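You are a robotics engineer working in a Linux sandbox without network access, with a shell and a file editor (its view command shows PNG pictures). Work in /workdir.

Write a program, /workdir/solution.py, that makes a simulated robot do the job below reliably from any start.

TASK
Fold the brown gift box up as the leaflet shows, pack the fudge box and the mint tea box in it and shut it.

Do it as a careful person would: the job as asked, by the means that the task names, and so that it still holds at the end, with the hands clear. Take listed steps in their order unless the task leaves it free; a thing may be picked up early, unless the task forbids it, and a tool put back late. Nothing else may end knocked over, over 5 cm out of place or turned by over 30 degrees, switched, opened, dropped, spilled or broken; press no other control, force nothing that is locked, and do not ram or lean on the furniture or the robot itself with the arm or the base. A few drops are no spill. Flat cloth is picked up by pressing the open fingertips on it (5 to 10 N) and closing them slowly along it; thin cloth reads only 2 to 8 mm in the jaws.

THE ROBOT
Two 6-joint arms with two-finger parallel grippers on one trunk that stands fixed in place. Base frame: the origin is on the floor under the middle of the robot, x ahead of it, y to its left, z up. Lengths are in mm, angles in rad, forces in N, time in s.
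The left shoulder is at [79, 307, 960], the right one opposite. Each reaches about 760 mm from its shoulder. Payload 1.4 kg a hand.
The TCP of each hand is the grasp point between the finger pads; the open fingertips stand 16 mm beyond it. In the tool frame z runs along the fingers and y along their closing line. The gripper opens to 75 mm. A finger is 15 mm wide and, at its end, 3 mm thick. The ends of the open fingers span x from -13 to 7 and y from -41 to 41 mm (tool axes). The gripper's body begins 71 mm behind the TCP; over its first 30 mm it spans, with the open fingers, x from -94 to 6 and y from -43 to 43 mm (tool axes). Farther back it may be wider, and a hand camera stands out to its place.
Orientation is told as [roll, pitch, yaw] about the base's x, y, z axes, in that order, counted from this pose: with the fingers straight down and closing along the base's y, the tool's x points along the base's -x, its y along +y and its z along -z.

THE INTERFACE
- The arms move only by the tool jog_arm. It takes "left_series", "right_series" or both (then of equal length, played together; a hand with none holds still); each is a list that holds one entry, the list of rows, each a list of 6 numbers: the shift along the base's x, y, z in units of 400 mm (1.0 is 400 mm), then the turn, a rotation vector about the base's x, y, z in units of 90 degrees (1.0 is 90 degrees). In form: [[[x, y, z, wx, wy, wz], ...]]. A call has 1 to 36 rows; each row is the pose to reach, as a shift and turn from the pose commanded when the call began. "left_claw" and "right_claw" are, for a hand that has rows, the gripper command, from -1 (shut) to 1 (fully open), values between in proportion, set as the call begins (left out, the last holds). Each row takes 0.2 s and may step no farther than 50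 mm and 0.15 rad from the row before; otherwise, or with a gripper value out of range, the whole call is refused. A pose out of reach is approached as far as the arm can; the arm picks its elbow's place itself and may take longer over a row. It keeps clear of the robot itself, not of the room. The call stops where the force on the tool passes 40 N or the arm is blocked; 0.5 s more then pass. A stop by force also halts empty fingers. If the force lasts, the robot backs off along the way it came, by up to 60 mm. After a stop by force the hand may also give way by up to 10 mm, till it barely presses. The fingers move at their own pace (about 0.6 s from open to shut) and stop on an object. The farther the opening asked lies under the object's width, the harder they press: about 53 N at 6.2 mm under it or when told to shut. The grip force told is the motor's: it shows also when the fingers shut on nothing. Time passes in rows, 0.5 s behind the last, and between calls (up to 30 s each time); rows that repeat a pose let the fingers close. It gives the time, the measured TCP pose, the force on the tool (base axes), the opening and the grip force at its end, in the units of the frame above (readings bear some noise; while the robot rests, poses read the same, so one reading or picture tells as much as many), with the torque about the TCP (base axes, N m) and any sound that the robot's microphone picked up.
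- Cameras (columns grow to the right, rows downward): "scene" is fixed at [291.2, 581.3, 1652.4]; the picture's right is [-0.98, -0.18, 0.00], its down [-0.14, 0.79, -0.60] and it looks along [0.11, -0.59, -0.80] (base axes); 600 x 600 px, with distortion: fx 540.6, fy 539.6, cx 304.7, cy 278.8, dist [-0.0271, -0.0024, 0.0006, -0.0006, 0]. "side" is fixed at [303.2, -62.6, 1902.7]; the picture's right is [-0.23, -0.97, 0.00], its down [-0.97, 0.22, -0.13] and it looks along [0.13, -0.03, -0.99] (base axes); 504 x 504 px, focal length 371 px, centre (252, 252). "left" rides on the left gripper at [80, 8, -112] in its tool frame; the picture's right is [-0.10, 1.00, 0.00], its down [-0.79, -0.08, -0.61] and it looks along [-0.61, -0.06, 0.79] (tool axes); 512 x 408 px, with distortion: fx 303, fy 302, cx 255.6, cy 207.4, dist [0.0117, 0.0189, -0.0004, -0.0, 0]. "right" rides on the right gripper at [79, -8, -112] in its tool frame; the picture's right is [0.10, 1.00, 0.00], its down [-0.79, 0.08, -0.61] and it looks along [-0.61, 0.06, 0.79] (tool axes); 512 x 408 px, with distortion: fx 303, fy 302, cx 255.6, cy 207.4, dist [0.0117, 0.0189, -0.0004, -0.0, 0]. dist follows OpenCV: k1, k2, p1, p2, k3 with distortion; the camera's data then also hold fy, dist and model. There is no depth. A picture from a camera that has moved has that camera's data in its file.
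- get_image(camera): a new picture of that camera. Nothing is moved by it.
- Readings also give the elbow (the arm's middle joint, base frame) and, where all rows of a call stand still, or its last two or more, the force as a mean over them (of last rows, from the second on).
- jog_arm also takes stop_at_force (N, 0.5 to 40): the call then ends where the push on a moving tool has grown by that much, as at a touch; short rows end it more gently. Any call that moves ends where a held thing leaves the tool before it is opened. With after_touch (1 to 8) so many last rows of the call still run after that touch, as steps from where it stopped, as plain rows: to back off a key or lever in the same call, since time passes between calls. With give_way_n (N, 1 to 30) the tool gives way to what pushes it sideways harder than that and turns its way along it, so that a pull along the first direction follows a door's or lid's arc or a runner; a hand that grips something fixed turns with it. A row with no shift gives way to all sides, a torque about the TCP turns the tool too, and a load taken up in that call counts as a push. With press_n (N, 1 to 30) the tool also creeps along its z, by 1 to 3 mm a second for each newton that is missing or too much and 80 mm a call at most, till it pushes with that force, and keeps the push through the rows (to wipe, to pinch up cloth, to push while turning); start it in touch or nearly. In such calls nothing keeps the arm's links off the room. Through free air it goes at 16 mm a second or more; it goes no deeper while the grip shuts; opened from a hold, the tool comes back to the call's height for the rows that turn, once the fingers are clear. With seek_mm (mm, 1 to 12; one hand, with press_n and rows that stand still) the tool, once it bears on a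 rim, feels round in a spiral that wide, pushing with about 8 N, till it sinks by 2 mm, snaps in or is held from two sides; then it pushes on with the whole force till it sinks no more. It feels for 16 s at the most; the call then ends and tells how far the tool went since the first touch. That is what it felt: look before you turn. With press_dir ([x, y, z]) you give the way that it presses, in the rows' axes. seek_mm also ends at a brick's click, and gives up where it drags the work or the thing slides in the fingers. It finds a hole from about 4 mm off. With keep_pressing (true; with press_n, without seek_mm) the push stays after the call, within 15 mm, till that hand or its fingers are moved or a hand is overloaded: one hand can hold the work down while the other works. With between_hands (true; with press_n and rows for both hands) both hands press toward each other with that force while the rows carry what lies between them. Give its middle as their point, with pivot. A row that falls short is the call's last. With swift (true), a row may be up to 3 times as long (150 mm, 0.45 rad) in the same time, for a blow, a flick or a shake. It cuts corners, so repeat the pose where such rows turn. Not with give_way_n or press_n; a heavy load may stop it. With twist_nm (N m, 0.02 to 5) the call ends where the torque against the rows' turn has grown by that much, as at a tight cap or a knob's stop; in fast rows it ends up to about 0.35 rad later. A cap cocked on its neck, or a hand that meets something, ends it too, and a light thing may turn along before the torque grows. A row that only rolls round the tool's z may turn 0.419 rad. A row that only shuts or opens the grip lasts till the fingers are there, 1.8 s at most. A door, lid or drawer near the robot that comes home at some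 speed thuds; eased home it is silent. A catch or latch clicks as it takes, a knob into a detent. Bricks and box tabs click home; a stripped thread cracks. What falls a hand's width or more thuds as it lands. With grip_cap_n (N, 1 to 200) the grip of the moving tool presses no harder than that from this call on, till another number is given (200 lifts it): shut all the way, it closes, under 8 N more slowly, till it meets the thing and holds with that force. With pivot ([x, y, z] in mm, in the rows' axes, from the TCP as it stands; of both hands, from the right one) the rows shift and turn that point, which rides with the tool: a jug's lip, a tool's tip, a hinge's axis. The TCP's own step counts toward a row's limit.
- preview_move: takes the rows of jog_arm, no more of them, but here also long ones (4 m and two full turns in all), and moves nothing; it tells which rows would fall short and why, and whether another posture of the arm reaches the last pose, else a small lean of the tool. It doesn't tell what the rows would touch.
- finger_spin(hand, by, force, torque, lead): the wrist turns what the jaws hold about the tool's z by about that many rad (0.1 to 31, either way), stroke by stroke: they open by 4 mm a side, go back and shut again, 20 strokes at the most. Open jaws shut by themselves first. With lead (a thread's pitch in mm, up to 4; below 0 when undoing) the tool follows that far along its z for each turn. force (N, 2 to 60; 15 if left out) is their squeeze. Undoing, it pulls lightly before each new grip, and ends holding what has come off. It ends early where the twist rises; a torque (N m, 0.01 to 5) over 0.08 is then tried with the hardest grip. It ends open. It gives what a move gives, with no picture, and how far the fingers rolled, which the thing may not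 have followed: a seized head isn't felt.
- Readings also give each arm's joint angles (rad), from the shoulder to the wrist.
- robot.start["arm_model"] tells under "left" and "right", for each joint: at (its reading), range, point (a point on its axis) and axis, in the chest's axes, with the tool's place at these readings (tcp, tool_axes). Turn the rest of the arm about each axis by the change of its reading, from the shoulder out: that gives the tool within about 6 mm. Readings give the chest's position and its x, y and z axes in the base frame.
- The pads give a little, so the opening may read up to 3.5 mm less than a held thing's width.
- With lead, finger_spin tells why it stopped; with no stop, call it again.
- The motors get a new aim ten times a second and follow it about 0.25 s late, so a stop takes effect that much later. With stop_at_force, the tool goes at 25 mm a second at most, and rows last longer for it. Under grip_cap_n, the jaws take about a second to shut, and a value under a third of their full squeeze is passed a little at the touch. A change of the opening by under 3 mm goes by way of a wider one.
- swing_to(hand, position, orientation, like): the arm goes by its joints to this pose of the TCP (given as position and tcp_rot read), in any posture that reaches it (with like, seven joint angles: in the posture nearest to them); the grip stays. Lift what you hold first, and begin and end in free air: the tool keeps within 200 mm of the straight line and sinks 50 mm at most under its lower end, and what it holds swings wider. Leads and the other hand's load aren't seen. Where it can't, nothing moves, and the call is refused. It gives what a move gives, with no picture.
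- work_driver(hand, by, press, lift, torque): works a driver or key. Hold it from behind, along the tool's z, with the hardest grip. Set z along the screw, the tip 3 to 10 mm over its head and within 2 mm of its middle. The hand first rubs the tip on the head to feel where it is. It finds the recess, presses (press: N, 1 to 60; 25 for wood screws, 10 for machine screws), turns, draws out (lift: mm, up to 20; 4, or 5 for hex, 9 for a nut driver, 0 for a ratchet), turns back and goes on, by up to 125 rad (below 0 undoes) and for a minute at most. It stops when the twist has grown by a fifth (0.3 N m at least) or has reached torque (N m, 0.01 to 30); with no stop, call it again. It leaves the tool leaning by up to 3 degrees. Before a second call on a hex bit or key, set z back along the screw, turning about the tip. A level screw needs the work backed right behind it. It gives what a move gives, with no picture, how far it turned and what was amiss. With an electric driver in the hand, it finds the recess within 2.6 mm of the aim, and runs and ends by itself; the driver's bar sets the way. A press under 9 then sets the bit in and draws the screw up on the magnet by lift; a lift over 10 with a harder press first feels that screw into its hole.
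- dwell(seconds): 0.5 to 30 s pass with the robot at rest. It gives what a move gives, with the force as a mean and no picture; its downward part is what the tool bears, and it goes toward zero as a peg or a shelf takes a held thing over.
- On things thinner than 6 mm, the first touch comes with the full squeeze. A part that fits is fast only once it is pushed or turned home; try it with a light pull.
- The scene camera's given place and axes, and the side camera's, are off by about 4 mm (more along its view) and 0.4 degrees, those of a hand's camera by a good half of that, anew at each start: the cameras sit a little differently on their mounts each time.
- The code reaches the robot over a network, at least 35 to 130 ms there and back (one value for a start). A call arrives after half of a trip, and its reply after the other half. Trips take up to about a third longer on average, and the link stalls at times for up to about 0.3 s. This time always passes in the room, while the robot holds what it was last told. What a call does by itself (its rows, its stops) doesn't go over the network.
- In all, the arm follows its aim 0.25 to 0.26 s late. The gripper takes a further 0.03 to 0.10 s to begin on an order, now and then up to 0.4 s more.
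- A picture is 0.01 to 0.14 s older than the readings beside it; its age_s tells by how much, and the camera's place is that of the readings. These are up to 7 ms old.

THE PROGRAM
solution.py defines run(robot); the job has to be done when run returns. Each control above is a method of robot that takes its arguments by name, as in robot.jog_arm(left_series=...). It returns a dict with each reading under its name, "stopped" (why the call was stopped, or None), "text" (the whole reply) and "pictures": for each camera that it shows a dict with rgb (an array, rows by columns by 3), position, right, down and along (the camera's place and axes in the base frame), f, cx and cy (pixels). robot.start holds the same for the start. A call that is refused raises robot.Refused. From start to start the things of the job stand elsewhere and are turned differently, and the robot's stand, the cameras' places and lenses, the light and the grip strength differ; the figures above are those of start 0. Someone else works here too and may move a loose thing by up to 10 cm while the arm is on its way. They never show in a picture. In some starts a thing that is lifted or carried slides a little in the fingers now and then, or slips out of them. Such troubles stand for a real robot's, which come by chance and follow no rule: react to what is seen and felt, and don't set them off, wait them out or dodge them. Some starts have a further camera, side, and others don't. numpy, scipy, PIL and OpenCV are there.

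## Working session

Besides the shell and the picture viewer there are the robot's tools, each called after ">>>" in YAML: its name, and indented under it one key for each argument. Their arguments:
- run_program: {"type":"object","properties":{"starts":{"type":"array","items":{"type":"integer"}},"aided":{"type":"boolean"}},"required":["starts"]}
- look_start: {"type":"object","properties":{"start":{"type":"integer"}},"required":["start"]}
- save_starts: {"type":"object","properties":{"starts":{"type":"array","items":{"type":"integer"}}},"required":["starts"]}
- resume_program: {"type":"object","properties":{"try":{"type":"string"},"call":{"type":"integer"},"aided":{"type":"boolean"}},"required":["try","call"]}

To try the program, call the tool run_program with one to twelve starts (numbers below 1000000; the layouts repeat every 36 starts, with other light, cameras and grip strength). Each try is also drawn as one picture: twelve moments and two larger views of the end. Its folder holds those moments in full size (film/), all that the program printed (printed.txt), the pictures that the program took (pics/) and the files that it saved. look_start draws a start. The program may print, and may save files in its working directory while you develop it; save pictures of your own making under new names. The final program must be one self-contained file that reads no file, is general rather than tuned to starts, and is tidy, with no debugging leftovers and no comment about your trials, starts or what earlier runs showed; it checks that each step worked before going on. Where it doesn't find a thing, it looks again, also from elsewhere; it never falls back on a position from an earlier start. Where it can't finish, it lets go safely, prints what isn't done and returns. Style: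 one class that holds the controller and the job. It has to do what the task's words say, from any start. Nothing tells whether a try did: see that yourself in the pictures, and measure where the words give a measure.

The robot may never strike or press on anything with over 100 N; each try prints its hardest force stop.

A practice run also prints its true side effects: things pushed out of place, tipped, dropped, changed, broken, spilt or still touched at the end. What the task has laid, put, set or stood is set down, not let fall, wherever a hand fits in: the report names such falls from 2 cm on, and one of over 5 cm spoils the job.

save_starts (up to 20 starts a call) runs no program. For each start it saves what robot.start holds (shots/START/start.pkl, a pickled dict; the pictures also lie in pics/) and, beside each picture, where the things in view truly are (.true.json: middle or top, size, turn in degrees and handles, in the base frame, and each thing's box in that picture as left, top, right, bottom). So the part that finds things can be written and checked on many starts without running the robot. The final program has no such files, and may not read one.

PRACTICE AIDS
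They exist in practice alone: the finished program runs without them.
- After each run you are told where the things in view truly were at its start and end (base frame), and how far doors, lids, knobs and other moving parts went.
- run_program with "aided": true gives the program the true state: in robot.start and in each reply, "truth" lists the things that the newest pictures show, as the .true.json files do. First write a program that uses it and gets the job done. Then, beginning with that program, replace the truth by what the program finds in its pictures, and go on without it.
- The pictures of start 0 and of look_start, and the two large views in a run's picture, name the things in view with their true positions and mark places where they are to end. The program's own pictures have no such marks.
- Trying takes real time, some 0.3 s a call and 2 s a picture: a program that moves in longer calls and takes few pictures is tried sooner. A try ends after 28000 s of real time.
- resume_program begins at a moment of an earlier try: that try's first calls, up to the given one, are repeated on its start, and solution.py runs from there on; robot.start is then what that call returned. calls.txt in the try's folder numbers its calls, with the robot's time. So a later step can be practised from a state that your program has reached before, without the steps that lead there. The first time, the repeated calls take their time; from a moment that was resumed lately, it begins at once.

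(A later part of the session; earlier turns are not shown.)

```bash
cd /workdir && cat src/d_prep.py src/f_pack.py src/g_lid.py tools/build.py tools/seg.py tools/show.py; cat exp/all.py; ls runs | tail -15
```

```text
    # ------------------------------------------------------------------ getting ready

    def hover(self, place, y=0.0):
        """Both hands, open, to this place of the left hand and to its mirror image."""
        self.swing({hand: self.at(hand, place[:3], tool(*place[3:]), box=(0, y, 0)) for hand in HANDS},
                   dict.fromkeys(HANDS, OPEN))

    def park(self, *hands):
        """Takes hands, by way of a height over the walls, to where they are clear of the box and see it."""
        ways = {}
        for hand in hands or HANDS:
            tip, axes, _ = self.true_pose(hand, self.arms[hand].aim)
            goal = self.at(hand, PARK[:3], tool(*PARK[3:]), box=(0, self.box[1], 0))
            ways[hand] = [(tip, axes, np.zeros(3)), (np.maximum(tip, (0, -np.inf, TABLE + 100)), axes, np.zeros(3)), goal]
        self.move(ways, step=40)

    def calibrate(self):
        """Finds the flat blank and learns from it where the cameras and the fingertips truly are."""
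        def look_from(place):
            self.hover(place)
            return [self.look(name) for name in (*HANDS, *self.fixed)]

        for arm in self.arms.values():
            arm.errors, arm.doubt, arm.camera_shift = np.zeros(len(HIDDEN)), np.diag(HIDDEN ** 2.0), np.zeros(3)
        for place in SURVEY:
            views = look_from(place)
            if self.find_blank(views) > 0.55:
                break
        else:
            raise RuntimeError('the blank is not to be seen')
        self.align_fixed(views[2:])
        good, sightings = {hand: [] for hand in HANDS}, {hand: [] for hand in HANDS}
        for spot in CALIBRATION:
            self.hover(spot, 0.6 * self.box[1])
            for view in map(self.look, HANDS):
                if self.learn_errors(view, sightings[view.name]):
                    good[view.name].append(view)
        self.trace(f'good {[len(seen) for seen in good.values()]}')
        before, views = self.box, look_from(place)
        self.find_blank(views)
        if np.abs(self.box - before).max() > 6 or min(map(len, good.values())) < 5:
            raise RuntimeError('the pictures of the blank do not agree')
        for hand in HANDS:
            self.learn_fingertips(hand, good[hand])
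        self.map_room(views + good['left'][2:] + good['right'][2:])

    # ------------------------------------------------------------------ the small boxes

    def room(self, hand, pose):
        """How much room a hand has in this pose: to the trunk, the wall and the leaflet, and in its joints."""
        q = self.posture(hand, *pose[:2])
        if q is None:
            return -np.inf
        tip, axes, axis, point = self.chain(hand, q)
        balls = np.r_[tip + np.array([(80, 0, -128), (-15, 0, -100), (-70, 0, -90)]) @ axes.T,
                      [point[4] - 40 * axis[4], point[4] + 40 * axis[4]]]
        trunk = np.hypot(np.maximum(balls[:, 0] - 152, 0), balls[:, 2] - np.clip(balls[:, 2], *TRUNK)) - 15
        ahead, left, up = ((balls - (*self.leaflet[:2], TABLE)) @ turn('z', self.leaflet[2])).T
        leaflet = np.hypot(np.maximum(0.47 * up - 0.88 * ahead, 0), np.maximum(left, 0))
        limits = self.arms[hand].limits
        return min((np.min([trunk, leaflet, balls[:, 1] - self.table[2]], axis=0) - (20, 48, 48, 36, 36)).min(),
                   2 * np.degrees(np.minimum(q - limits[:, 0], limits[:, 1] - q).min()) - 12)

    def grasp_pose(self, hand, place, lean, back=0.0, height=9.0):
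        axes = tool(0, lean, 0)
        return self.at(hand, vec(0, 0, height) - back * axes[:, 2], axes, box=place)

    def choose_grasp(self, hand, place, leans):
        """The way round and the lean with most room for gripping a small box across its width, or None."""
        grasps = [(vec(*place[:2], yaw), lean) for lean in leans for yaw in (place[2] + 90) % 180 + vec(-270, -90, 90)
                  if abs(yaw) < 115]
        rooms = [min(40, *(self.room(hand, self.grasp_pose(hand, *grasp, back)) for back in (0, 70))) for grasp in grasps]
        return grasps[int(np.argmax(rooms))] if max(rooms, default=0) > 0 else None

    def find_item(self, name, views):
        """Looks for a small box in these pictures, and then with all cameras from one place after another."""
        for spot in [None] + SURVEY + [(450, 330, 230, 0, 25, 0), (330, 330, 230, 0, 0, 45)]:
            if spot:
                self.hover(spot)
                views = [self.look(camera) for camera in (*HANDS, *self.fixed)]
            place = self.spot_item(name, views)
            if place is not None:
                self.items[name] = place
                if spot:
                    self.hover(PARK, self.box[1])
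                return
        raise RuntimeError(f'the {name} is not to be seen')

    def pick(self, hand, name, place, lean, floor=0.0):
        """Looks at a small box from close by, grips it and lifts it a little."""
        for _ in range(3):
            self.move({hand: [self.grasp_pose(hand, place, lean, 70, 70), self.grasp_pose(hand, place, lean, 70)]},
                      gaps={hand: OPEN}, rest=1)
            before = place
            place, fit = self.fit_item(name, self.look(hand), lambda x: self.item_corners(name, x, floor), place, (16, 16, 8))
            self.trace(f'item {place} {fit:.2f}')
            if fit < 0.7:
                raise RuntimeError(f'the {name} is no longer where it was')
            self.items[name] = place
            if np.linalg.norm(place - before) < 15:
                break
        self.move({hand: [self.grasp_pose(hand, place, lean, back, 9 + floor) for back in (40, 0)]}, step=12, rest=1)
        self.grip({hand: 0}, rows=5, grip_cap_n=30)
        self.trace('gripped')
        self.move({hand: self.grasp_pose(hand, place, lean, 0, 35 + floor)}, step=12, tries=1)
        self.check_grip(hand, name)

    def check_grip(self, hand, name):
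        if abs(self.gap(hand) - ITEMS[name][1] + 1) > 5:
            raise RuntimeError(f'the {name} is not in the hand')

    def in_hand(self, hand, name, axes):
        """How far the middle of a held box's bottom lies from the fingertips, as its near end shows."""
        def corners(x):
            return view.tip + (CORNERS * ITEMS[name] + (x[0], 0, x[1] - 9)) @ axes @ view.tool.T

        self.check_grip(hand, name)
        view = self.look(hand)
        view.clear[int(self.project(view, view.tip)[0][1]) - 30:] = False
        x, fit = self.fit_item(name, view, corners, np.zeros(2), (6, 4))
        self.trace(f'in hand {x} {fit:.2f}')
        return vec(x[0], 0, x[1]) * (fit > 0.7) - (0, 0, 9)

    def set_down(self, hand, name, lean, frame, spots, floor=0.0):
        """Carries the held box by way of these spots in a frame, lowers it till it bears and lets go."""
        axes = tool(0, lean, 0)
        middle = self.in_hand(hand, name, axes)

        def pose(spot, press=0.0):
            return self.at(hand, spot - middle, axes, press * DOWN, frame)

        goal = vec(*spots[-1][:2], floor)
        self.move({hand: [pose(vec(*spot)) for spot in spots] + [pose(goal + (0, 0, 12))]}, step=12, tries=1)
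        self.check_grip(hand, name)
        self.move({hand: [pose(goal), pose(goal, 3)]}, step=4, rest=1, tries=1)
        self.trace('down')
        self.grip({hand: ITEMS[name][1] + 9}, grip_cap_n=200)
        self.move({hand: [pose(goal), pose(goal + (-8, 0, 30)), pose(goal + (-25, 0, 100))]}, step=15)

    def store(self, hand, name, spot):
        """Lays a small box at a spot beside the work, lengthwise ahead."""
        leans = [lean for lean in (30, 15, 0, 45, -15) if self.room(hand, self.grasp_pose(hand, spot, lean)) > 0]
        grasp = self.choose_grasp(hand, self.items[name], leans)
        if grasp is None:
            self.draw_near(hand, name, spot)
            return
        self.pick(hand, name, *grasp)
        self.move({hand: self.grasp_pose(hand, spot, grasp[1], 0, 40)}, step=15, tries=1)
        self.set_down(hand, name, grasp[1], spot, [(0, 0, 25)])
        self.items[name] = spot

    def draw_near(self, hand, name, spot):
        """Slides a small box that is out of the grip's reach toward a spot, under a fingertip."""
        start = self.items[name]
        way = unit(spot[:2] - start[:2])

        def pose(slid, height, press=0.0, trial=None):
            return self.touch(hand, vec(0, 0, height), axes if trial is None else trial, DOWN, press * DOWN,
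                              box=(*start[:2] + slid * way, 0))

        axes = max((tool(10, 0, -90), tool(10, 25, -60), tool(15, 45, -30)),
                   key=lambda trial: self.room(hand, pose(0, 20, 0, trial)))
        self.move({hand: [pose(0, 90), pose(0, 32)]}, gaps={hand: 0})
        self.move({hand: [pose(0, 20), pose(0, 20, 6), pose(110, 20, 6), pose(110, 20), pose(110, 60)]}, step=10)
        self.items[name] = vec(*start[:2] + 100 * way, start[2])

    def look_inside(self, hand, name):
        """Where a small box lies in the gift box, in its frame, or None."""
        self.move({hand: self.at(hand, (-10, 25, 135), tool(5, 10, -90))}, gaps={hand: OPEN}, rest=1)
        view = self.look(hand)
        rim = np.array([(u, v, 67) for u in (-61, 61) for v in (-93, 93)])
        view.clear &= self.cover(view, rim @ turn('z', self.box[2]).T + (*self.box[:2], TABLE))
        place = self.spot_item(name, [view])
        if place is None:
            return None
        self.items[name], fit = self.fit_item(name, view, lambda x: self.item_corners(name, x, 3), place, (8, 8, 6))
        self.trace(f'inside {self.items[name]} {fit:.2f}')
        return (self.item_corners(name, self.items[name]) - (*self.box[:2], TABLE)) @ turn('z', self.box[2])

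    def pack(self, hand, name, place, lean):
        """Puts a small box into the gift box on this hand's side, against the back wall."""
        u = 65 - ITEMS[name][0] / 2
        self.pick(hand, name, place, lean)
        self.move({hand: [self.at(hand, (-20, 260, 50), tool(0, lean, 0)),
                          self.at(hand, (-20, 190, 95), tool(0, lean, 0))]}, step=20, tries=1)
        self.set_down(hand, name, lean, self.box, [(u - 20, 190, 86), (u - 15, 40, 88), (u, 40, 80), (u, 40, 50)], 3)

    # ------------------------------------------------------------------ the lid

    @staticmethod
    def flap_frame(lid, flap):
        """Where the tuck flap's hinge is and how the flap is turned; lid is the lid's tilt from upright."""
        return LID_HINGE + turn('y', -lid) @ vec(0, 0, 124.3), turn('y', -lid - flap)

    def flap_grip(self, hand, lid=-2.0, flap=0.0, press=0.0, pull=0.0, back=0.0):
        """The pose of a hand that grips the tuck flap, presses toward the lid's hinge and pulls the lid forward."""
        hinge, rotation = self.flap_frame(lid, flap)
        axes = rotation @ tool(55, 0, -90)
        return self.at(hand, hinge + rotation @ vec(0, 35, 24) - back * axes[:, 2], axes,
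                       turn('y', -lid) @ vec(-pull, 0, -press))

    def hold_lid(self, hand):
        """Grips the upright lid by its tuck flap and presses the box down through it."""
        self.move({hand: [self.at(hand, (20, 190, 240), tool(45, 20, -90)), self.flap_grip(hand, back=75)]}, gaps={hand: 60})
        self.move({hand: self.flap_grip(hand)}, step=15)
        self.grip({hand: 0}, rows=4)
        self.check_card(hand)
        self.move({hand: self.flap_grip(hand, press=11)})
        self.trace('lid held')

    def fold_wing(self, hand):
        self.sweep(hand, vec(69, 92, 138), ((60, 60, 60), (25, 30, 35), (0, 0, 0)), 3.0, 143)
        self.angles[hand + ' lid wing'] = 85

    def bend_flap(self, hand):
        """Bends the tuck flap that this hand grips as far as the wrist goes, and leaves the lid its spring."""
        most = next((total for total in range(92, 70, -2)
                     if self.solve(hand, *self.flap_grip(hand, 8, total - 5)[:2], self.arms[hand].aim) is not None), 70)
        self.move({hand: [self.flap_grip(hand, 0.08 * total, 0.92 * total, 5) for total in np.linspace(0, most, 6)]},
                  step=12, rest=2)
        self.trace(f'flap bent {most}')
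        self.check_card(hand)
        self.wait(5)
        self.move({hand: [self.flap_grip(hand, 4, 58, 4), self.flap_grip(hand, 0, 43, 2)]}, step=15)
        self.angles.update({'lid': 0, 'tuck flap': 43})
        self.let_go(hand)
        self.trace('creased')

    def tuck_in(self, hand):
        """Folds the tuck flap in with one finger, backs the lid with the other and carries both down between the jaws.

        The other hand then takes the lid over and presses it shut.
        """
        def astride(lid, flap, ahead, back=0.0, down=0.0, off=0.0):
            hinge, rotation = self.flap_frame(lid, flap)
            point, normal = hinge + rotation @ vec(1.5 + off, 22, 44), turn('y', -lid)[:, 0]
            axes = turn('y', -ahead) @ tool(np.interp(point[2], (130, 240), (40, 54)), 0, -90)
            gap = min((1.5 + (hinge - point) @ normal) / cos(lid - ahead), OPEN) if flap > 90 else OPEN
            return self.pad(hand, point - 6 * axes[:, 0], axes, -1, (back, 0, -down), gap), gap

        def on_lid(lid, force=0.0, off=0.0):
            fold = turn('y', -lid)
            return self.touch(other, LID_HINGE + fold @ vec(1.5 + off, 55, 100), tool(46, -5, -90), -fold[:, 0], force * DOWN)

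        other = OTHER[hand]
        lid, flap = self.angles['lid'], self.angles['tuck flap']
        self.move({hand: [self.at(hand, (30, 200, 265), tool(54, 14, -90))] + [astride(lid, flap, 14, off=off)[0] for off in (40, 10)]},
                  gaps={hand: OPEN})
        for stage in ((lid, flap, 12), (7, 60, 6, -0.8, 1.8), (11, 80, 0, 0, 3.6), (11, 95, -4, 0.8, 4.2), (12, 106, -7, 0.5, 4.2),
                      (22, 112, -9, -1, 4.3), (40, 112, 6, -0.8, 3.8), (54, 112, 20, -0.5, 3.2), (63, 112, 29, 0, 3.2), (70, 112, 34, 0, 3.2)):
            pose, gap = astride(*stage)
            self.move({hand: pose}, step=8, rest=1, gaps={hand: gap} if abs(gap - self.gap(hand)) > 3.2 else None)
            self.angles.update({'lid': stage[0], 'tuck flap': stage[1]})
            self.trace(f'{stage[:3]} {gap:.0f} {self.reading[hand + "_gripper_force"]}')
        self.move({other: [self.at(other, (-15, 170, 180), tool(46, -5, -90)), on_lid(62, off=25), on_lid(62)]}, gaps={other: 0})
        self.move({other: [on_lid(68, 1), on_lid(75, 3.5)]}, step=6, rest=1)
        self.trace('taken')
        tip, axes, _ = pose
        self.move({hand: [(tip - back * axes[:, 2], axes, np.zeros(3)) for back in (0, 15, 70)]}, step=10, gaps={hand: gap + 6})
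        self.trace('let go')
        self.move({other: [on_lid(82, 4.5), on_lid(90, 6), on_lid(91, 9)]}, step=5, rest=2)
        self.trace('shut')
        self.wait(6)
        self.move({other: [on_lid(90), on_lid(90, off=50)]}, step=8, rest=1)
        self.trace('off')
        self.angles.update({'lid': 90, 'tuck flap': 90})
"""build.py EXPERIMENT [RUN_DIR_PREFIX MARK] -> solution.py (dev)"""
import sys,glob,pickle,zlib,base64
src=''.join(open(f).read() for f in sorted(glob.glob('/workdir/src/[a-y]_*.py')))
res=None
if len(sys.argv)>2:
    d=sorted(glob.glob(f'/workdir/runs/{sys.argv[2]}*'))[0]
    m=pickle.load(open(d+'/log.pkl','rb'))['marks'][sys.argv[3]]
    res=base64.b64encode(zlib.compress(pickle.dumps(m))).decode(); print('resume',d.split('/')[-1],'call',m[0])
out=src+open('/workdir/tools/devtail.py').read()+f'\nRESUME = {res!r}\n'+open(f'/workdir/exp/{sys.argv[1]}.py').read()
compile(out,'s','exec'); open('/workdir/solution.py','w').write(out)
"""seg.py RUN step regex width starts... : lines of a step from dev.txt"""
import os,sys,glob,re
run,step,rx,w=sys.argv[1:5]
for d in sorted(glob.glob(f'/workdir/runs/{run}_start*'),key=lambda d:int(d.split('start')[-1].split('_')[0])):
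    s=d.split('start')[-1]
    if len(sys.argv)>5 and s not in sys.argv[5:]: continue
    cur=None; out=[]
    for l in open(d+'/dev.txt'):
        m=re.match(r'== (\w+) ',l)
        if m: cur=m[1]
        if cur and re.fullmatch(step,cur) and re.search(rx,l):
            l=re.sub(r'\(the readings.*|; the commanded.*','',l.strip()).replace("NOTE ['stopped in",'').replace('the force on the tool passed its limit','force')
            l=re.sub(r' [LR]\[ *-?\d+ +(29\d|3\d\d) +1[789]\d\] e\[.*?\] a\d+ F\[.*?\] g[\d.]+','',l); l=re.sub(r'\[ +','[',re.sub(r' +',' ',l))
            if os.environ.get('K'): l=re.sub(r' (\w+)=-?[\d.]+',lambda m:m[0] if re.search(os.environ['K'],m[1]) else '',l)
            out.append(l[:int(w)])
    if out: print('--',s); print('\n'.join(out))
"""show.py RUN regex cols width [zoom] : logged pictures with the model drawn on"""
import sys,re; sys.path.insert(0,'/workdir/tools')
from chk import *
run=sys.argv[1]
if run=='last': run=sorted(glob.glob('/workdir/runs/*'))[-1].split('/')[-1]
L=loadlog(run); ims=[]; zoom=float(sys.argv[5]) if len(sys.argv)>5 else 1; ov=len(sys.argv)<7
E=[e for e in L['log'] if e[1]=='get_image']
for i,e in enumerate(E):
    if not re.search(sys.argv[2],f"{e[0]}_{e[2]['camera']}"): continue
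    g,v=viewof(e); im=v.rgb[...,::-1].copy(); im=(255*(im/255.)**.8).astype(np.uint8); k=2
    im=cv2.resize(im,None,fx=k,fy=k,interpolation=cv2.INTER_CUBIC)
    nxt=next((x for x in E[i+1:] if x[0]>e[0] and not all(y[1]=='get_image' for y in L['log'] if e[0]<=y[0]<=x[0])),None)
    if ov:
        for P in g.panels(level=3):
            q,d=g.project(v,P)
            if d.min()>10: cv2.polylines(im,[np.round((q*k+(k-1)/2)*8).astype(np.int32)],True,(255,255,0),1,cv2.LINE_AA,3)
    H,W=im.shape[:2]
    c=(g.project(v,v.tip if v.name in S.HANDS else vec(g.box[0],g.box[1],780))[0]*k); w=W/zoom; h=w*.8
    x0=int(np.clip(c[0]-w/2,0,W-w)); y0=int(np.clip(c[1]-h/2,0,max(H-h,0))); im=im[y0:y0+int(h),x0:x0+int(w)]
    if v.name in S.HANDS: im=im[::-1,::-1]
    im=cv2.resize(im,(800,640)); cv2.putText(im,f'{e[0]} {v.name}',(6,30),0,1,(255,255,0),2); ims.append(im)
sheet(ims,int(sys.argv[3]),int(sys.argv[4])); print(run,len(ims))
def experiment(g):
    g.run_from(0)
053_start14
054_start14
055_start14
056_start0
056_start1
056_start14
056_start15
056_start22
056_start23
056_start28
056_start3
056_start31
056_start5
056_start6
056_start9
```

```bash
cd /workdir && K='Rou|Rwa|Rin|Lou|Lwa|Lin|bawa|frwa' python3 tools/seg.py 056 '9' 'EST|roll|loose|press|free|FAIL|NOTE|ear' 175 1 5 23 31 15
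```

```text
-- 1
#317 EST 0.66 [414.6 1.4 0.9] d[-0. 0.1 0. ] | bawa=71 frwa=86 Linwa=18 Rinwa=21 Rouwa=48 box[419, 7, 741]1/0
#320 ear gripped L[33 99 52] e[1 -1 -1] a0 F[1 0 1] g2.1 | bawa=71 frwa=86 Linwa=18 Rinwa=21 Rouwa=48 box[417, 8, 742]-2/0
#321 ear held L[17 98 39] e[1 -2 1] a1 F[-2 1 16] g2.1 | bawa=88 frwa=86 Linwa=18 Rinwa=21 Rouwa=48 box[415, 7, 742]-1/0
#325 EST 0.36 [412.5 3.6 -0.1] d[-2.1 2.1 -1. ] Rouwa=51 Rinwa=12 | bawa=88 frwa=86 Linwa=18 Rinwa=21 Rouwa=48 box[415, 7, 742]-1/0
#327 roll 60 R[14 98 77] e[-1 6 -2] a1 F[-4 3 2] g74.2 | bawa=88 frwa=86 Linwa=18 Rinwa=49 Rouwa=90 Rwato=16 box[415, 7, 742]-1/0
#328 roll 90 R[16 82 65] e[1 -2 5] a1 F[0 1 3] g66.3 | bawa=88 frwa=86 Linwa=18 Rinwa=66 Rouwa=90 Rwato=21 box[415, 7, 742]-1/0
#329 roll 120 R[18 82 50] e[3 -1 5] a1 F[0 1 3] g50.4 | bawa=89 frwa=86 Linwa=18 Rinwa=96 Rouwa=90 Rwato=21 box[415, 7, 742]-1/0
#330 roll 150 R[19 91 37] e[4 0 6] a1 F[0 0 2] g31.5 | bawa=89 frwa=86 Linwa=18 Rinwa=130 Rouwa=90 Rwato=16 box[415, 8, 742]-1/0
#331 row 4 (right hand): the held thing left the tool
#332 roll 170 R[20 99 33] e[5 1 8] a2 F[-1 0 6] g17.1 | bawa=89 frwa=86 Linwa=18 Rinwa=128 Rouwa=90 Rwato=38 box[415, 8, 741]-1/0
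#333 loose R[27 100 33] e[-1 3 7] a1 F[-3 2 4] g10.3 | bawa=89 frwa=86 Linwa=18 Rinwa=125 Rouwa=90 Rwato=52 box[418, 6, 741]1/0
#334 row 4 (right hand): the held thing left the tool
#335 row 6 (right hand): the held thing left the tool
#336 press 16 9.3 L[18 99 37] e[2 -2 -1] a1 F[-4 1 20] g2.1 R[26 100 20] e[-2 0 1] a1 F[-6 -1 24] g9.5 | bawa=90 frwa=86 Linwa=18 Rinwa=116 Rouwa=90 Rwato=64 box[419, 6, 741]1
#337 press 26 9.3 L[18 99 37] e[2 -2 -1] a1 F[-2 1 15] g2.1 R[22 103 13] e[-6 3 -5] a2 F[-2 -1 26] g9.6 | bawa=90 frwa=86 Linwa=18 Rinwa=104 Rouwa=90 Rwato=76 box[419, 6, 741]
#338 NOTE ['heard: click, click']
#338 press 32 9.3 L[18 99 37] e[2 -2 -1] a1 F[-1 1 15] g2.1 R[23 104 13] e[-5 4 -6] a1 F[-1 -1 30] g9.6 | bawa=90 frwa=86 Linwa=18 Rinwa=100 Rouwa=90 Rwato=80 box[419, 6, 741]
#341 free R[35 96 104] e[7 -4 5] a2 F[0 -1 -1] g30.3 | bawa=90 frwa=86 Linwa=18 Rinwa=99 Rouwa=90 Rwato=80 box[419, 6, 741]1/0
-- 5
#424 EST 0.65 [417.9 1.5 0.7] d[-0.4 -0.1 0.1] | bawa=70 frwa=86 Linwa=21 Rinwa=22 Rouwa=49 box[420, 11, 741]1/0
#427 ear gripped L[32 98 52] e[1 -2 -1] a0 F[0 0 0] g1.7 | bawa=70 frwa=86 Linwa=21 Rinwa=22 Rouwa=49 box[418, 11, 742]-1/0
#428 ear held L[17 97 39] e[1 -3 2] a1 F[-1 1 15] g1.7 | bawa=87 frwa=86 Linwa=21 Rinwa=22 Rouwa=49 box[417, 11, 742]0/0
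#432 EST 0.39 [414. 0.9 -1.3] d[-4. -0.6 -2. ] Rouwa=56 Rinwa=9 | bawa=87 frwa=86 Linwa=21 Rinwa=22 Rouwa=49 box[417, 11, 742]0/0
#434 roll 60 R[13 96 78] e[-2 5 -1] a1 F[-3 3 2] g74.2 | bawa=88 frwa=86 Linwa=21 Rinwa=50 Rouwa=90 Rwato=15 box[418, 11, 742]0/0
#435 roll 90 R[18 80 67] e[3 -3 7] a1 F[0 0 3] g66.7 | bawa=88 frwa=86 Linwa=21 Rinwa=72 Rouwa=90 Rwato=15 box[418, 11, 742]0/0
#436 roll 120 R[18 80 52] e[3 -3 7] a1 F[-1 -1 2] g49.9 | bawa=88 frwa=86 Linwa=21 Rinwa=105 Rouwa=88 Rwato=14 box[417, 11, 741]-1/0
#437 roll 150 R[18 88 36] e[3 -2 4] a1 F[0 1 3] g30.2 | bawa=89 frwa=86 Linwa=21 Rinwa=138 Rouwa=90 Rwato=11 box[418, 11, 741]-1/0
#438 roll 170 R[21 95 35] e[6 -3 10] a2 F[-2 0 2] g18.3 | bawa=89 frwa=86 Linwa=21 Rinwa=130 Rouwa=90 Rwato=34 box[418, 11, 741]-1/0
#439 loose R[28 100 35] e[0 -2 9] a1 F[-4 2 5] g10.7 | bawa=89 frwa=86 Linwa=21 Rinwa=125 Rouwa=90 Rwato=51 box[421, 10, 741]1/0
#440 row 7 (right hand): the held thing left the tool
#441 press 16 9.3 L[18 96 38] e[2 -3 0] a2 F[-5 1 19] g2.1 R[31 101 23] e[3 1 4] a1 F[-3 1 19] g9.3 | bawa=89 frwa=86 Linwa=21 Rinwa=117 Rouwa=90 Rwato=63 box[422, 10, 741]1/0
#442 row 2 (right hand): the held thing left the tool
#443 press 26 9.3 L[17 96 37] e[1 -3 0] a2 F[-2 1 16] g2.0 R[29 102 17] e[1 2 -2] a1 F[-1 -2 25] g9.2 | bawa=90 frwa=86 Linwa=21 Rinwa=109 Rouwa=90 Rwato=71 box[422, 10, 741]1
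#444 press 32 9.3 L[16 95 37] e[0 -4 -1] a1 F[-2 0 14] g2.3 R[29 102 16] e[1 2 -3] a1 F[1 -3 28] g9.3 | bawa=90 frwa=86 Linwa=21 Rinwa=101 Rouwa=90 Rwato=79 box[422, 10, 741]1
#445 NOTE ['heard: click, click']
#445 press 32 8.6 L[16 95 37] e[0 -4 -1] a1 F[-2 1 14] g2.3 R[29 102 16] e[1 2 -3] a1 F[1 -2 30] g9.3 | bawa=90 frwa=86 Linwa=21 Rinwa=100 Rouwa=90 Rwato=80 box[422, 10, 741]1
#448 free R[32 96 102] e[4 -4 3] a2 F[0 0 -1] g29.7 | bawa=90 frwa=86 Linwa=21 Rinwa=100 Rouwa=90 Rwato=80 box[422, 10, 741]1/0
-- 15
#312 EST 0.58 [417.5 1.9 1.3] d[-0. 0.2 0. ] | bawa=70 frwa=87 Linwa=20 Rinwa=21 Rouwa=50 box[414, 6, 741]2/0
#315 ear gripped L[32 99 52] e[1 -1 -1] a0 F[0 1 1] g2.0 | bawa=70 frwa=87 Linwa=20 Rinwa=21 Rouwa=50 box[415, 7, 742]0/0
#316 ear held L[15 97 38] e[0 -3 1] a1 F[-2 0 17] g2.0 | bawa=88 frwa=87 Linwa=20 Rinwa=21 Rouwa=50 box[413, 7, 742]1/0
#320 EST 0.33 [416.1 1.8 0.3] d[-1.4 -0.1 -1. ] Rouwa=54 Rinwa=15 | bawa=88 frwa=87 Linwa=20 Rinwa=21 Rouwa=50 box[413, 7, 742]1/0
#322 roll 60 R[15 96 78] e[0 4 -1] a0 F[-3 3 2] g74.6 | bawa=88 frwa=87 Linwa=20 Rinwa=49 Rouwa=90 Rwato=15 box[413, 7, 742]1/0
#323 roll 90 R[18 82 66] e[3 -1 6] a1 F[0 0 3] g65.9 | bawa=89 frwa=87 Linwa=20 Rinwa=71 Rouwa=90 Rwato=17 box[413, 7, 742]0/0
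#324 roll 120 R[19 80 53] e[4 -3 8] a2 F[0 0 4] g49.6 | bawa=89 frwa=87 Linwa=20 Rinwa=101 Rouwa=90 Rwato=16 box[413, 7, 742]0/0
#325 roll 150 R[19 90 38] e[4 0 6] a1 F[-1 1 2] g32.3 | bawa=89 frwa=87 Linwa=20 Rinwa=136 Rouwa=90 Rwato=14 box[413, 8, 742]0/0
#326 roll 170 R[22 95 37] e[7 -2 12] a2 F[-3 1 4] g18.1 | bawa=89 frwa=87 Linwa=20 Rinwa=131 Rouwa=90 Rwato=34 box[413, 8, 741]0/0
#327 loose R[31 100 36] e[3 -1 10] a2 F[-4 2 5] g10.6 | bawa=89 frwa=87 Linwa=20 Rinwa=125 Rouwa=90 Rwato=50 box[418, 6, 741]3/0
#328 row 5 (right hand): force at 40 N 
#329 row 2 (right hand): the held thing left the tool
#330 press 16 9.3 L[16 97 37] e[1 -3 0] a2 F[-2 1 15] g1.9 R[29 98 22] e[1 -2 3] a1 F[0 0 16] g9.5 | bawa=90 frwa=87 Linwa=20 Rinwa=111 Rouwa=90 Rwato=69 box[419, 7, 741]3/0
#331 NOTE ['heard: click, click']
#331 press 26 9.3 L[16 97 37] e[1 -3 -1] a2 F[-2 0 13] g1.9 R[27 97 17] e[-1 -3 -2] a1 F[0 1 24] g9.3 | bawa=90 frwa=87 Linwa=20 Rinwa=100 Rouwa=90 Rwato=80 box[419, 7, 741]3/
#334 free R[35 96 104] e[6 -4 5] a2 F[0 0 0] g30.3 | bawa=90 frwa=87 Linwa=20 Rinwa=99 Rouwa=90 Rwato=80 box[419, 7, 741]3/0
-- 23
#400 EST 0.55 [417.8 1.4 0.3] d[0. 0.3 -0. ] | bawa=71 frwa=86 Linwa=19 Rinwa=22 Rouwa=48 box[417, -3, 741]0/0
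#403 ear gripped L[33 98 53] e[1 -2 0] a1 F[0 -1 0] g2.1 | bawa=71 frwa=86 Linwa=19 Rinwa=22 Rouwa=48 box[418, -3, 742]-1/0
#404 ear held L[17 96 41] e[2 -4 3] a1 F[-2 0 16] g2.1 | bawa=89 frwa=86 Linwa=19 Rinwa=22 Rouwa=48 box[417, -4, 742]0/0
#408 EST 0.27 [417.3 2.1 -0.1] d[-0.5 0.7 -0.4] Rouwa=44 Rinwa=28 | bawa=89 frwa=86 Linwa=19 Rinwa=22 Rouwa=48 box[417, -4, 742]0/0
#410 roll 60 R[16 97 78] e[1 6 -1] a1 F[-4 3 3] g74.8 | bawa=92 frwa=86 Linwa=19 Rinwa=55 Rouwa=88 Rwato=12 box[417, -4, 741]0/0
#411 roll 90 R[20 83 67] e[5 -1 7] a1 F[0 2 3] g65.7 | bawa=92 frwa=86 Linwa=19 Rinwa=75 Rouwa=89 Rwato=12 box[417, -4, 741]0/0
#412 roll 120 R[25 80 58] e[10 -3 12] a2 F[-1 1 4] g50.0 | bawa=92 frwa=86 Linwa=19 Rinwa=99 Rouwa=90 Rwato=11 box[418, -4, 741]0/0
#413 row 5 (right hand): the held thing left the tool
#414 roll 150 R[27 88 43] e[12 -2 11] a3 F[2 1 5] g32.3 | bawa=92 frwa=86 Linwa=19 Rinwa=130 Rouwa=90 Rwato=12 box[418, -3, 741]0/0
#415 roll 170 R[27 95 42] e[12 -3 16] a4 F[-3 2 6] g18.1 | bawa=92 frwa=86 Linwa=19 Rinwa=133 Rouwa=90 Rwato=28 box[418, -3, 741]0/0
#416 loose R[34 100 40] e[6 -1 14] a2 F[-6 4 8] g11.9 | bawa=91 frwa=86 Linwa=19 Rinwa=128 Rouwa=90 Rwato=44 box[421, -4, 741]1/0
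#417 press 16 9.3 L[16 94 39] e[1 -4 2] a1 F[-2 0 19] g2.1 R[37 102 24] e[9 2 6] a3 F[1 1 12] g9.7 | bawa=91 frwa=86 Linwa=19 Rinwa=122 Rouwa=90 Rwato=57 box[421, -4, 741]1/0
#418 row 3 (right hand): the held thing left the tool
#419 press 26 9.3 L[16 95 38] e[1 -3 1] a1 F[-1 1 22] g2.3 R[34 101 19] e[6 1 0] a2 F[1 -1 24] g9.5 | bawa=91 frwa=86 Linwa=19 Rinwa=120 Rouwa=90 Rwato=60 box[421, -3, 741]1/0
#420 row 6 (right hand): the arm was blocked
#421 press 32 9.3 L[16 95 38] e[1 -3 1] a1 F[2 1 17] g2.3 R[33 102 17] e[5 2 -2] a2 F[1 -2 27] g9.4 | bawa=91 frwa=86 Linwa=19 Rinwa=117 Rouwa=90 Rwato=62 box[421, -3, 741]1/0
#422 press 32 8.6 L[17 96 38] e[1 -2 1] a1 F[0 1 13] g2.0 R[34 100 17] e[6 0 -1] a2 F[-2 0 33] g9.5 | bawa=91 frwa=86 Linwa=19 Rinwa=115 Rouwa=90 Rwato=65 box[421, -3, 741]1/0
#423 row 5 (right hand): the arm was blocked
#424 press 35 8.0 L[17 95 39] e[2 -3 1] a1 F[1 1 14] g2.0 | bawa=91 frwa=86 Linwa=19 Rinwa=113 Rouwa=90 Rwato=67 box[422, -3, 741]1/0
#425 row 5 (right hand): the arm was blocked
#426 press 37 9.3 L[18 95 39] e[3 -3 1] a1 F[2 1 8] g2.1 | bawa=91 frwa=86 Linwa=19 Rinwa=111 Rouwa=90 Rwato=69 box[422, -3, 741]1/0
#429 FAIL press_home<lock_side L[18 95 39] e[3 -3 1] a1 F[-1 1 7] g2.3 R[27 98 93] e[-1 -2 -6] a1 F[0 0 1] g30.4 | bawa=91 frwa=86 Linwa=19 Rinwa=76 Rouwa=53 Rwato=39 box[421,
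#445 EST 0.37 [423.6 3. 1.3] d[6.3 -0.4 1.5] | bawa=83 frwa=86 Linwa=19 Rinwa=76 Rouwa=52 Rwato=39 box[421, -3, 741]0/0
#448 ear gripped L[33 98 54] e[1 -2 2] a1 F[0 0 0] g1.9 | bawa=74 frwa=86 Linwa=19 Rinwa=76 Rouwa=52 Rwato=39 box[422, -1, 742]0/0
#449 ear held L[20 96 44] e[5 -4 6] a2 F[-2 1 18] g1.9 | bawa=91 frwa=86 Linwa=19 Rinwa=76 Rouwa=52 Rwato=39 box[422, -1, 742]0/0
#453 EST 0.26 [424.7 4. 1.4] d[1.1 0.9 0. ] Rouwa=60 Rinwa=18 | bawa=91 frwa=86 Linwa=19 Rinwa=74 Rouwa=52 Rwato=39 box[422, -1, 742]0/0
#455 roll 60 R[18 97 86] e[3 5 7] a1 F[-6 5 7] g75.2 | bawa=92 frwa=86 Linwa=19 Rinwa=75 Rouwa=51 Rwato=44 box[422, -1, 741]0/0
#456 roll 90 R[27 92 80] e[12 9 20] a3 F[-8 7 18] g65.8 | bawa=92 frwa=86 Linwa=19 Rinwa=54 Rouwa=50 Rwato=65 box[426, 0, 741]2/0
#457 roll 120 R[30 91 71] e[15 8 26] a5 F[-8 3 16] g49.7 | bawa=92 frwa=86 Linwa=19 Rinwa=58 Rouwa=51 Rwato=60 box[426, 0, 741]2/0
#458 roll 150 R[51 82 73] e[36 -9 41] a10 F[0 2 8] g31.9 | bawa=92 frwa=86 Linwa=19 Rinwa=76 Rouwa=51 Rwato=44 box[426, 0, 741]2/0
#459 roll 170 R[55 83 73] e[40 -15 48] a11 F[-2 3 9] g17.0 | bawa=92 frwa=86 Linwa=19 Rinwa=77 Rouwa=51 Rwato=43 box[426, 0, 741]2/0
#460 loose R[60 100 74] e[33 -15 48] a10 F[-8 1 14] g10.3 | bawa=92 frwa=86 Linwa=19 Rinwa=78 Rouwa=52 Rwato=42 box[426, 0, 741]2/0
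#461 press 16 9.3 L[20 82 43] e[6 -2 5] a3 F[-1 3 18] g2.0 R[66 99 69] e[38 -1 51] a11 F[-8 4 25] g10.3 | bawa=92 frwa=86 Linwa=19 Rinwa=82 Rouwa=52 Rwato=38 box[429, -2, 741]
#462 row 6 (right hand): the arm was blocked
#462 FAIL press_home<lock_side L[24 81 47] e[0 0 0] a0 F[-2 1 5] g2.0 R[71 97 82] e[0 0 0] a0 F[-3 0 7] g10.1 | bawa=92 frwa=86 Linwa=19 Rinwa=83 Rouwa=53 Rwato=36 box[430, -2
#478 EST 0.35 [431.4 3.6 4.3] d[6.8 -15.3 3. ] | bawa=83 frwa=86 Linwa=19 Rinwa=76 Rouwa=49 Rwato=37 box[430, -2, 741]3/0
#481 ear gripped L[32 98 53] e[0 -2 1] a0 F[-1 1 0] g1.9 | bawa=75 frwa=86 Linwa=19 Rinwa=76 Rouwa=49 Rwato=37 box[430, 0, 742]2/0
#482 ear held L[17 96 41] e[2 -4 3] a2 F[-3 0 18] g1.9 | bawa=92 frwa=86 Linwa=19 Rinwa=76 Rouwa=49 Rwato=37 box[429, -1, 742]2/0
#486 EST 0.25 [431.6 4.7 3.6] d[0.1 1.1 -0.7] Rouwa=59 Rinwa=19 | bawa=92 frwa=86 Linwa=19 Rinwa=76 Rouwa=49 Rwato=37 box[429, -1, 742]2/0
#488 roll 60 R[16 98 84] e[1 7 5] a1 F[-6 3 8] g75.1 | bawa=92 frwa=86 Linwa=19 Rinwa=78 Rouwa=49 Rwato=43 box[429, -1, 741]2/0
#489 roll 90 R[24 93 79] e[9 10 19] a2 F[-9 7 18] g65.8 | bawa=92 frwa=86 Linwa=19 Rinwa=57 Rouwa=47 Rwato=63 box[432, 0, 741]4/0
#490 roll 120 R[27 94 69] e[12 11 24] a4 F[-7 3 14] g50.0 | bawa=92 frwa=86 Linwa=19 Rinwa=60 Rouwa=48 Rwato=60 box[432, 0, 741]4/0
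#491 roll 150 R[50 84 72] e[35 -7 40] a9 F[0 1 8] g32.0 | bawa=92 frwa=86 Linwa=19 Rinwa=75 Rouwa=48 Rwato=45 box[432, 0, 741]4/0
#492 roll 170 R[56 88 72] e[41 -9 46] a11 F[-1 2 8] g16.9 | bawa=92 frwa=86 Linwa=19 Rinwa=76 Rouwa=48 Rwato=44 box[432, 0, 741]4/0
#493 loose R[59 100 73] e[31 -11 47] a10 F[-8 2 14] g8.4 | bawa=92 frwa=86 Linwa=19 Rinwa=78 Rouwa=48 Rwato=43 box[432, 0, 741]4/0
#494 press 16 9.3 L[18 85 41] e[5 -3 4] a2 F[-2 2 18] g1.9 R[67 98 69] e[39 -2 50] a11 F[-7 3 26] g8.9 | bawa=92 frwa=86 Linwa=19 Rinwa=82 Rouwa=49 Rwato=39 box[437, -2, 742]6
#495 row 5 (right hand): the arm was blocked
#495 FAIL press_home<lock_side L[21 84 44] e[0 0 0] a0 F[-1 2 4] g1.9 R[73 97 83] e[0 0 0] a0 F[-3 1 6] g8.9 | bawa=92 frwa=86 Linwa=19 Rinwa=82 Rouwa=49 Rwato=38 box[438, -2,
if s.fails >= MAX_FAILS: raise SystemError('enough')
-- 31
#344 EST 0.66 [413. 4.4 0.2] d[-0.3 0.2 -0.1] | bawa=71 frwa=85 Linwa=19 Rinwa=20 Rouwa=48 box[407, 5, 741]1/0
#347 ear gripped L[31 98 53] e[-1 -2 0] a1 F[-1 0 0] g2.0 | bawa=71 frwa=85 Linwa=19 Rinwa=20 Rouwa=48 box[409, 5, 742]0/0
#348 ear held L[15 96 38] e[0 -4 1] a1 F[-1 0 16] g2.0 | bawa=87 frwa=85 Linwa=19 Rinwa=20 Rouwa=48 box[407, 4, 742]1/0
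#352 EST 0.44 [412.1 2.6 0.5] d[-0.9 -1.7 0.2] Rouwa=48 Rinwa=23 | bawa=87 frwa=85 Linwa=19 Rinwa=20 Rouwa=48 box[407, 4, 742]1/0
#354 roll 60 R[14 96 77] e[-1 5 -2] a1 F[-3 3 1] g74.9 | bawa=88 frwa=85 Linwa=19 Rinwa=46 Rouwa=90 Rwato=17 box[407, 4, 742]1/0
#355 roll 90 R[18 82 66] e[3 -1 6] a1 F[0 0 2] g65.8 | bawa=88 frwa=85 Linwa=19 Rinwa=63 Rouwa=90 Rwato=23 box[407, 4, 742]1/0
#356 roll 120 R[19 80 52] e[4 -3 6] a2 F[0 0 3] g49.9 | bawa=88 frwa=85 Linwa=19 Rinwa=93 Rouwa=90 Rwato=23 box[407, 4, 742]1/0
#357 roll 150 R[19 88 38] e[4 -2 6] a1 F[-1 1 3] g32.0 | bawa=88 frwa=85 Linwa=19 Rinwa=128 Rouwa=89 Rwato=18 box[407, 4, 741]1/0
#358 row 4 (right hand): the held thing left the tool
#359 row 2 (right hand): the held thing left the tool
#360 roll 170 R[22 96 35] e[7 -2 10] a2 F[-1 -1 5] g17.0 | bawa=89 frwa=85 Linwa=19 Rinwa=128 Rouwa=90 Rwato=38 box[407, 4, 741]1/0
#361 row 3 (right hand): the held thing left the tool
#362 loose R[28 100 31] e[0 0 6] a1 F[-4 1 5] g10.6 | bawa=89 frwa=85 Linwa=19 Rinwa=123 Rouwa=90 Rwato=53 box[411, 3, 741]2/0
#363 row 8 (right hand): the held thing left the tool
#364 press 16 9.3 L[16 98 36] e[0 -4 -2] a1 F[1 -1 16] g2.0 R[31 99 21] e[3 -1 2] a1 F[-1 -1 20] g9.2 | bawa=90 frwa=85 Linwa=19 Rinwa=118 Rouwa=90 Rwato=61 box[411, 3, 741]2/
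#365 press 26 9.3 L[16 97 36] e[-1 -4 -2] a1 F[-2 1 16] g2.0 R[29 100 18] e[1 0 -1] a1 F[0 -3 24] g9.2 | bawa=90 frwa=85 Linwa=19 Rinwa=114 Rouwa=90 Rwato=66 box[411, 3, 741]2
#366 press 32 9.3 L[16 98 36] e[-1 -4 -2] a1 F[-1 0 15] g2.5 R[29 101 15] e[1 1 -4] a1 F[4 -3 27] g9.7 | bawa=90 frwa=85 Linwa=19 Rinwa=100 Rouwa=90 Rwato=80 box[411, 3, 741]2
#367 NOTE ['heard: click, click']
#367 press 32 8.6 L[16 97 36] e[-1 -4 -2] a1 F[-1 1 15] g2.5 R[29 101 15] e[1 1 -4] a1 F[2 -1 27] g9.7 | bawa=90 frwa=85 Linwa=19 Rinwa=100 Rouwa=90 Rwato=80 box[411, 3, 741]2
#370 free R[34 94 104] e[6 -6 5] a2 F[-1 1 -2] g30.4 | bawa=90 frwa=85 Linwa=19 Rinwa=99 Rouwa=90 Rwato=80 box[411, 3, 741]2/0
```

```bash
cd /workdir && ls runs/056_start1 runs/056_start1/film; cat runs/056_start1/printed.txt | cut -c1-1500
```

```text
runs/056_start1:
calls.txt
dev.txt
film
film.png
log.pkl
pics
printed.txt
solution.py

runs/056_start1/film:
00_0s.png
01_44s.png
02_104s.png
03_157s.png
04_250s.png
05_320s.png
06_401s.png
07_459s.png
08_545s.png
09_602s.png
10_667s.png
11_696s.png
[2 #117 fold_front_wall<stand_front_wall: the arms stopped: stopped in row 3 (left hand): the force on the tool passed its limit at ] [11 #389 roll_side<lock_side: the arms stopped: stopped in row 13 (left hand): the force on the tool passed its limit at] [11 #414 roll_side<lock_side: the arms stopped: stopped in row 14 (left hand): the force on the tool passed its limit at] [11 #439 roll_side<lock_side: the arms stopped: stopped in row 14 (left hand): the force on the tool passed its limit at] GAVE UP
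```

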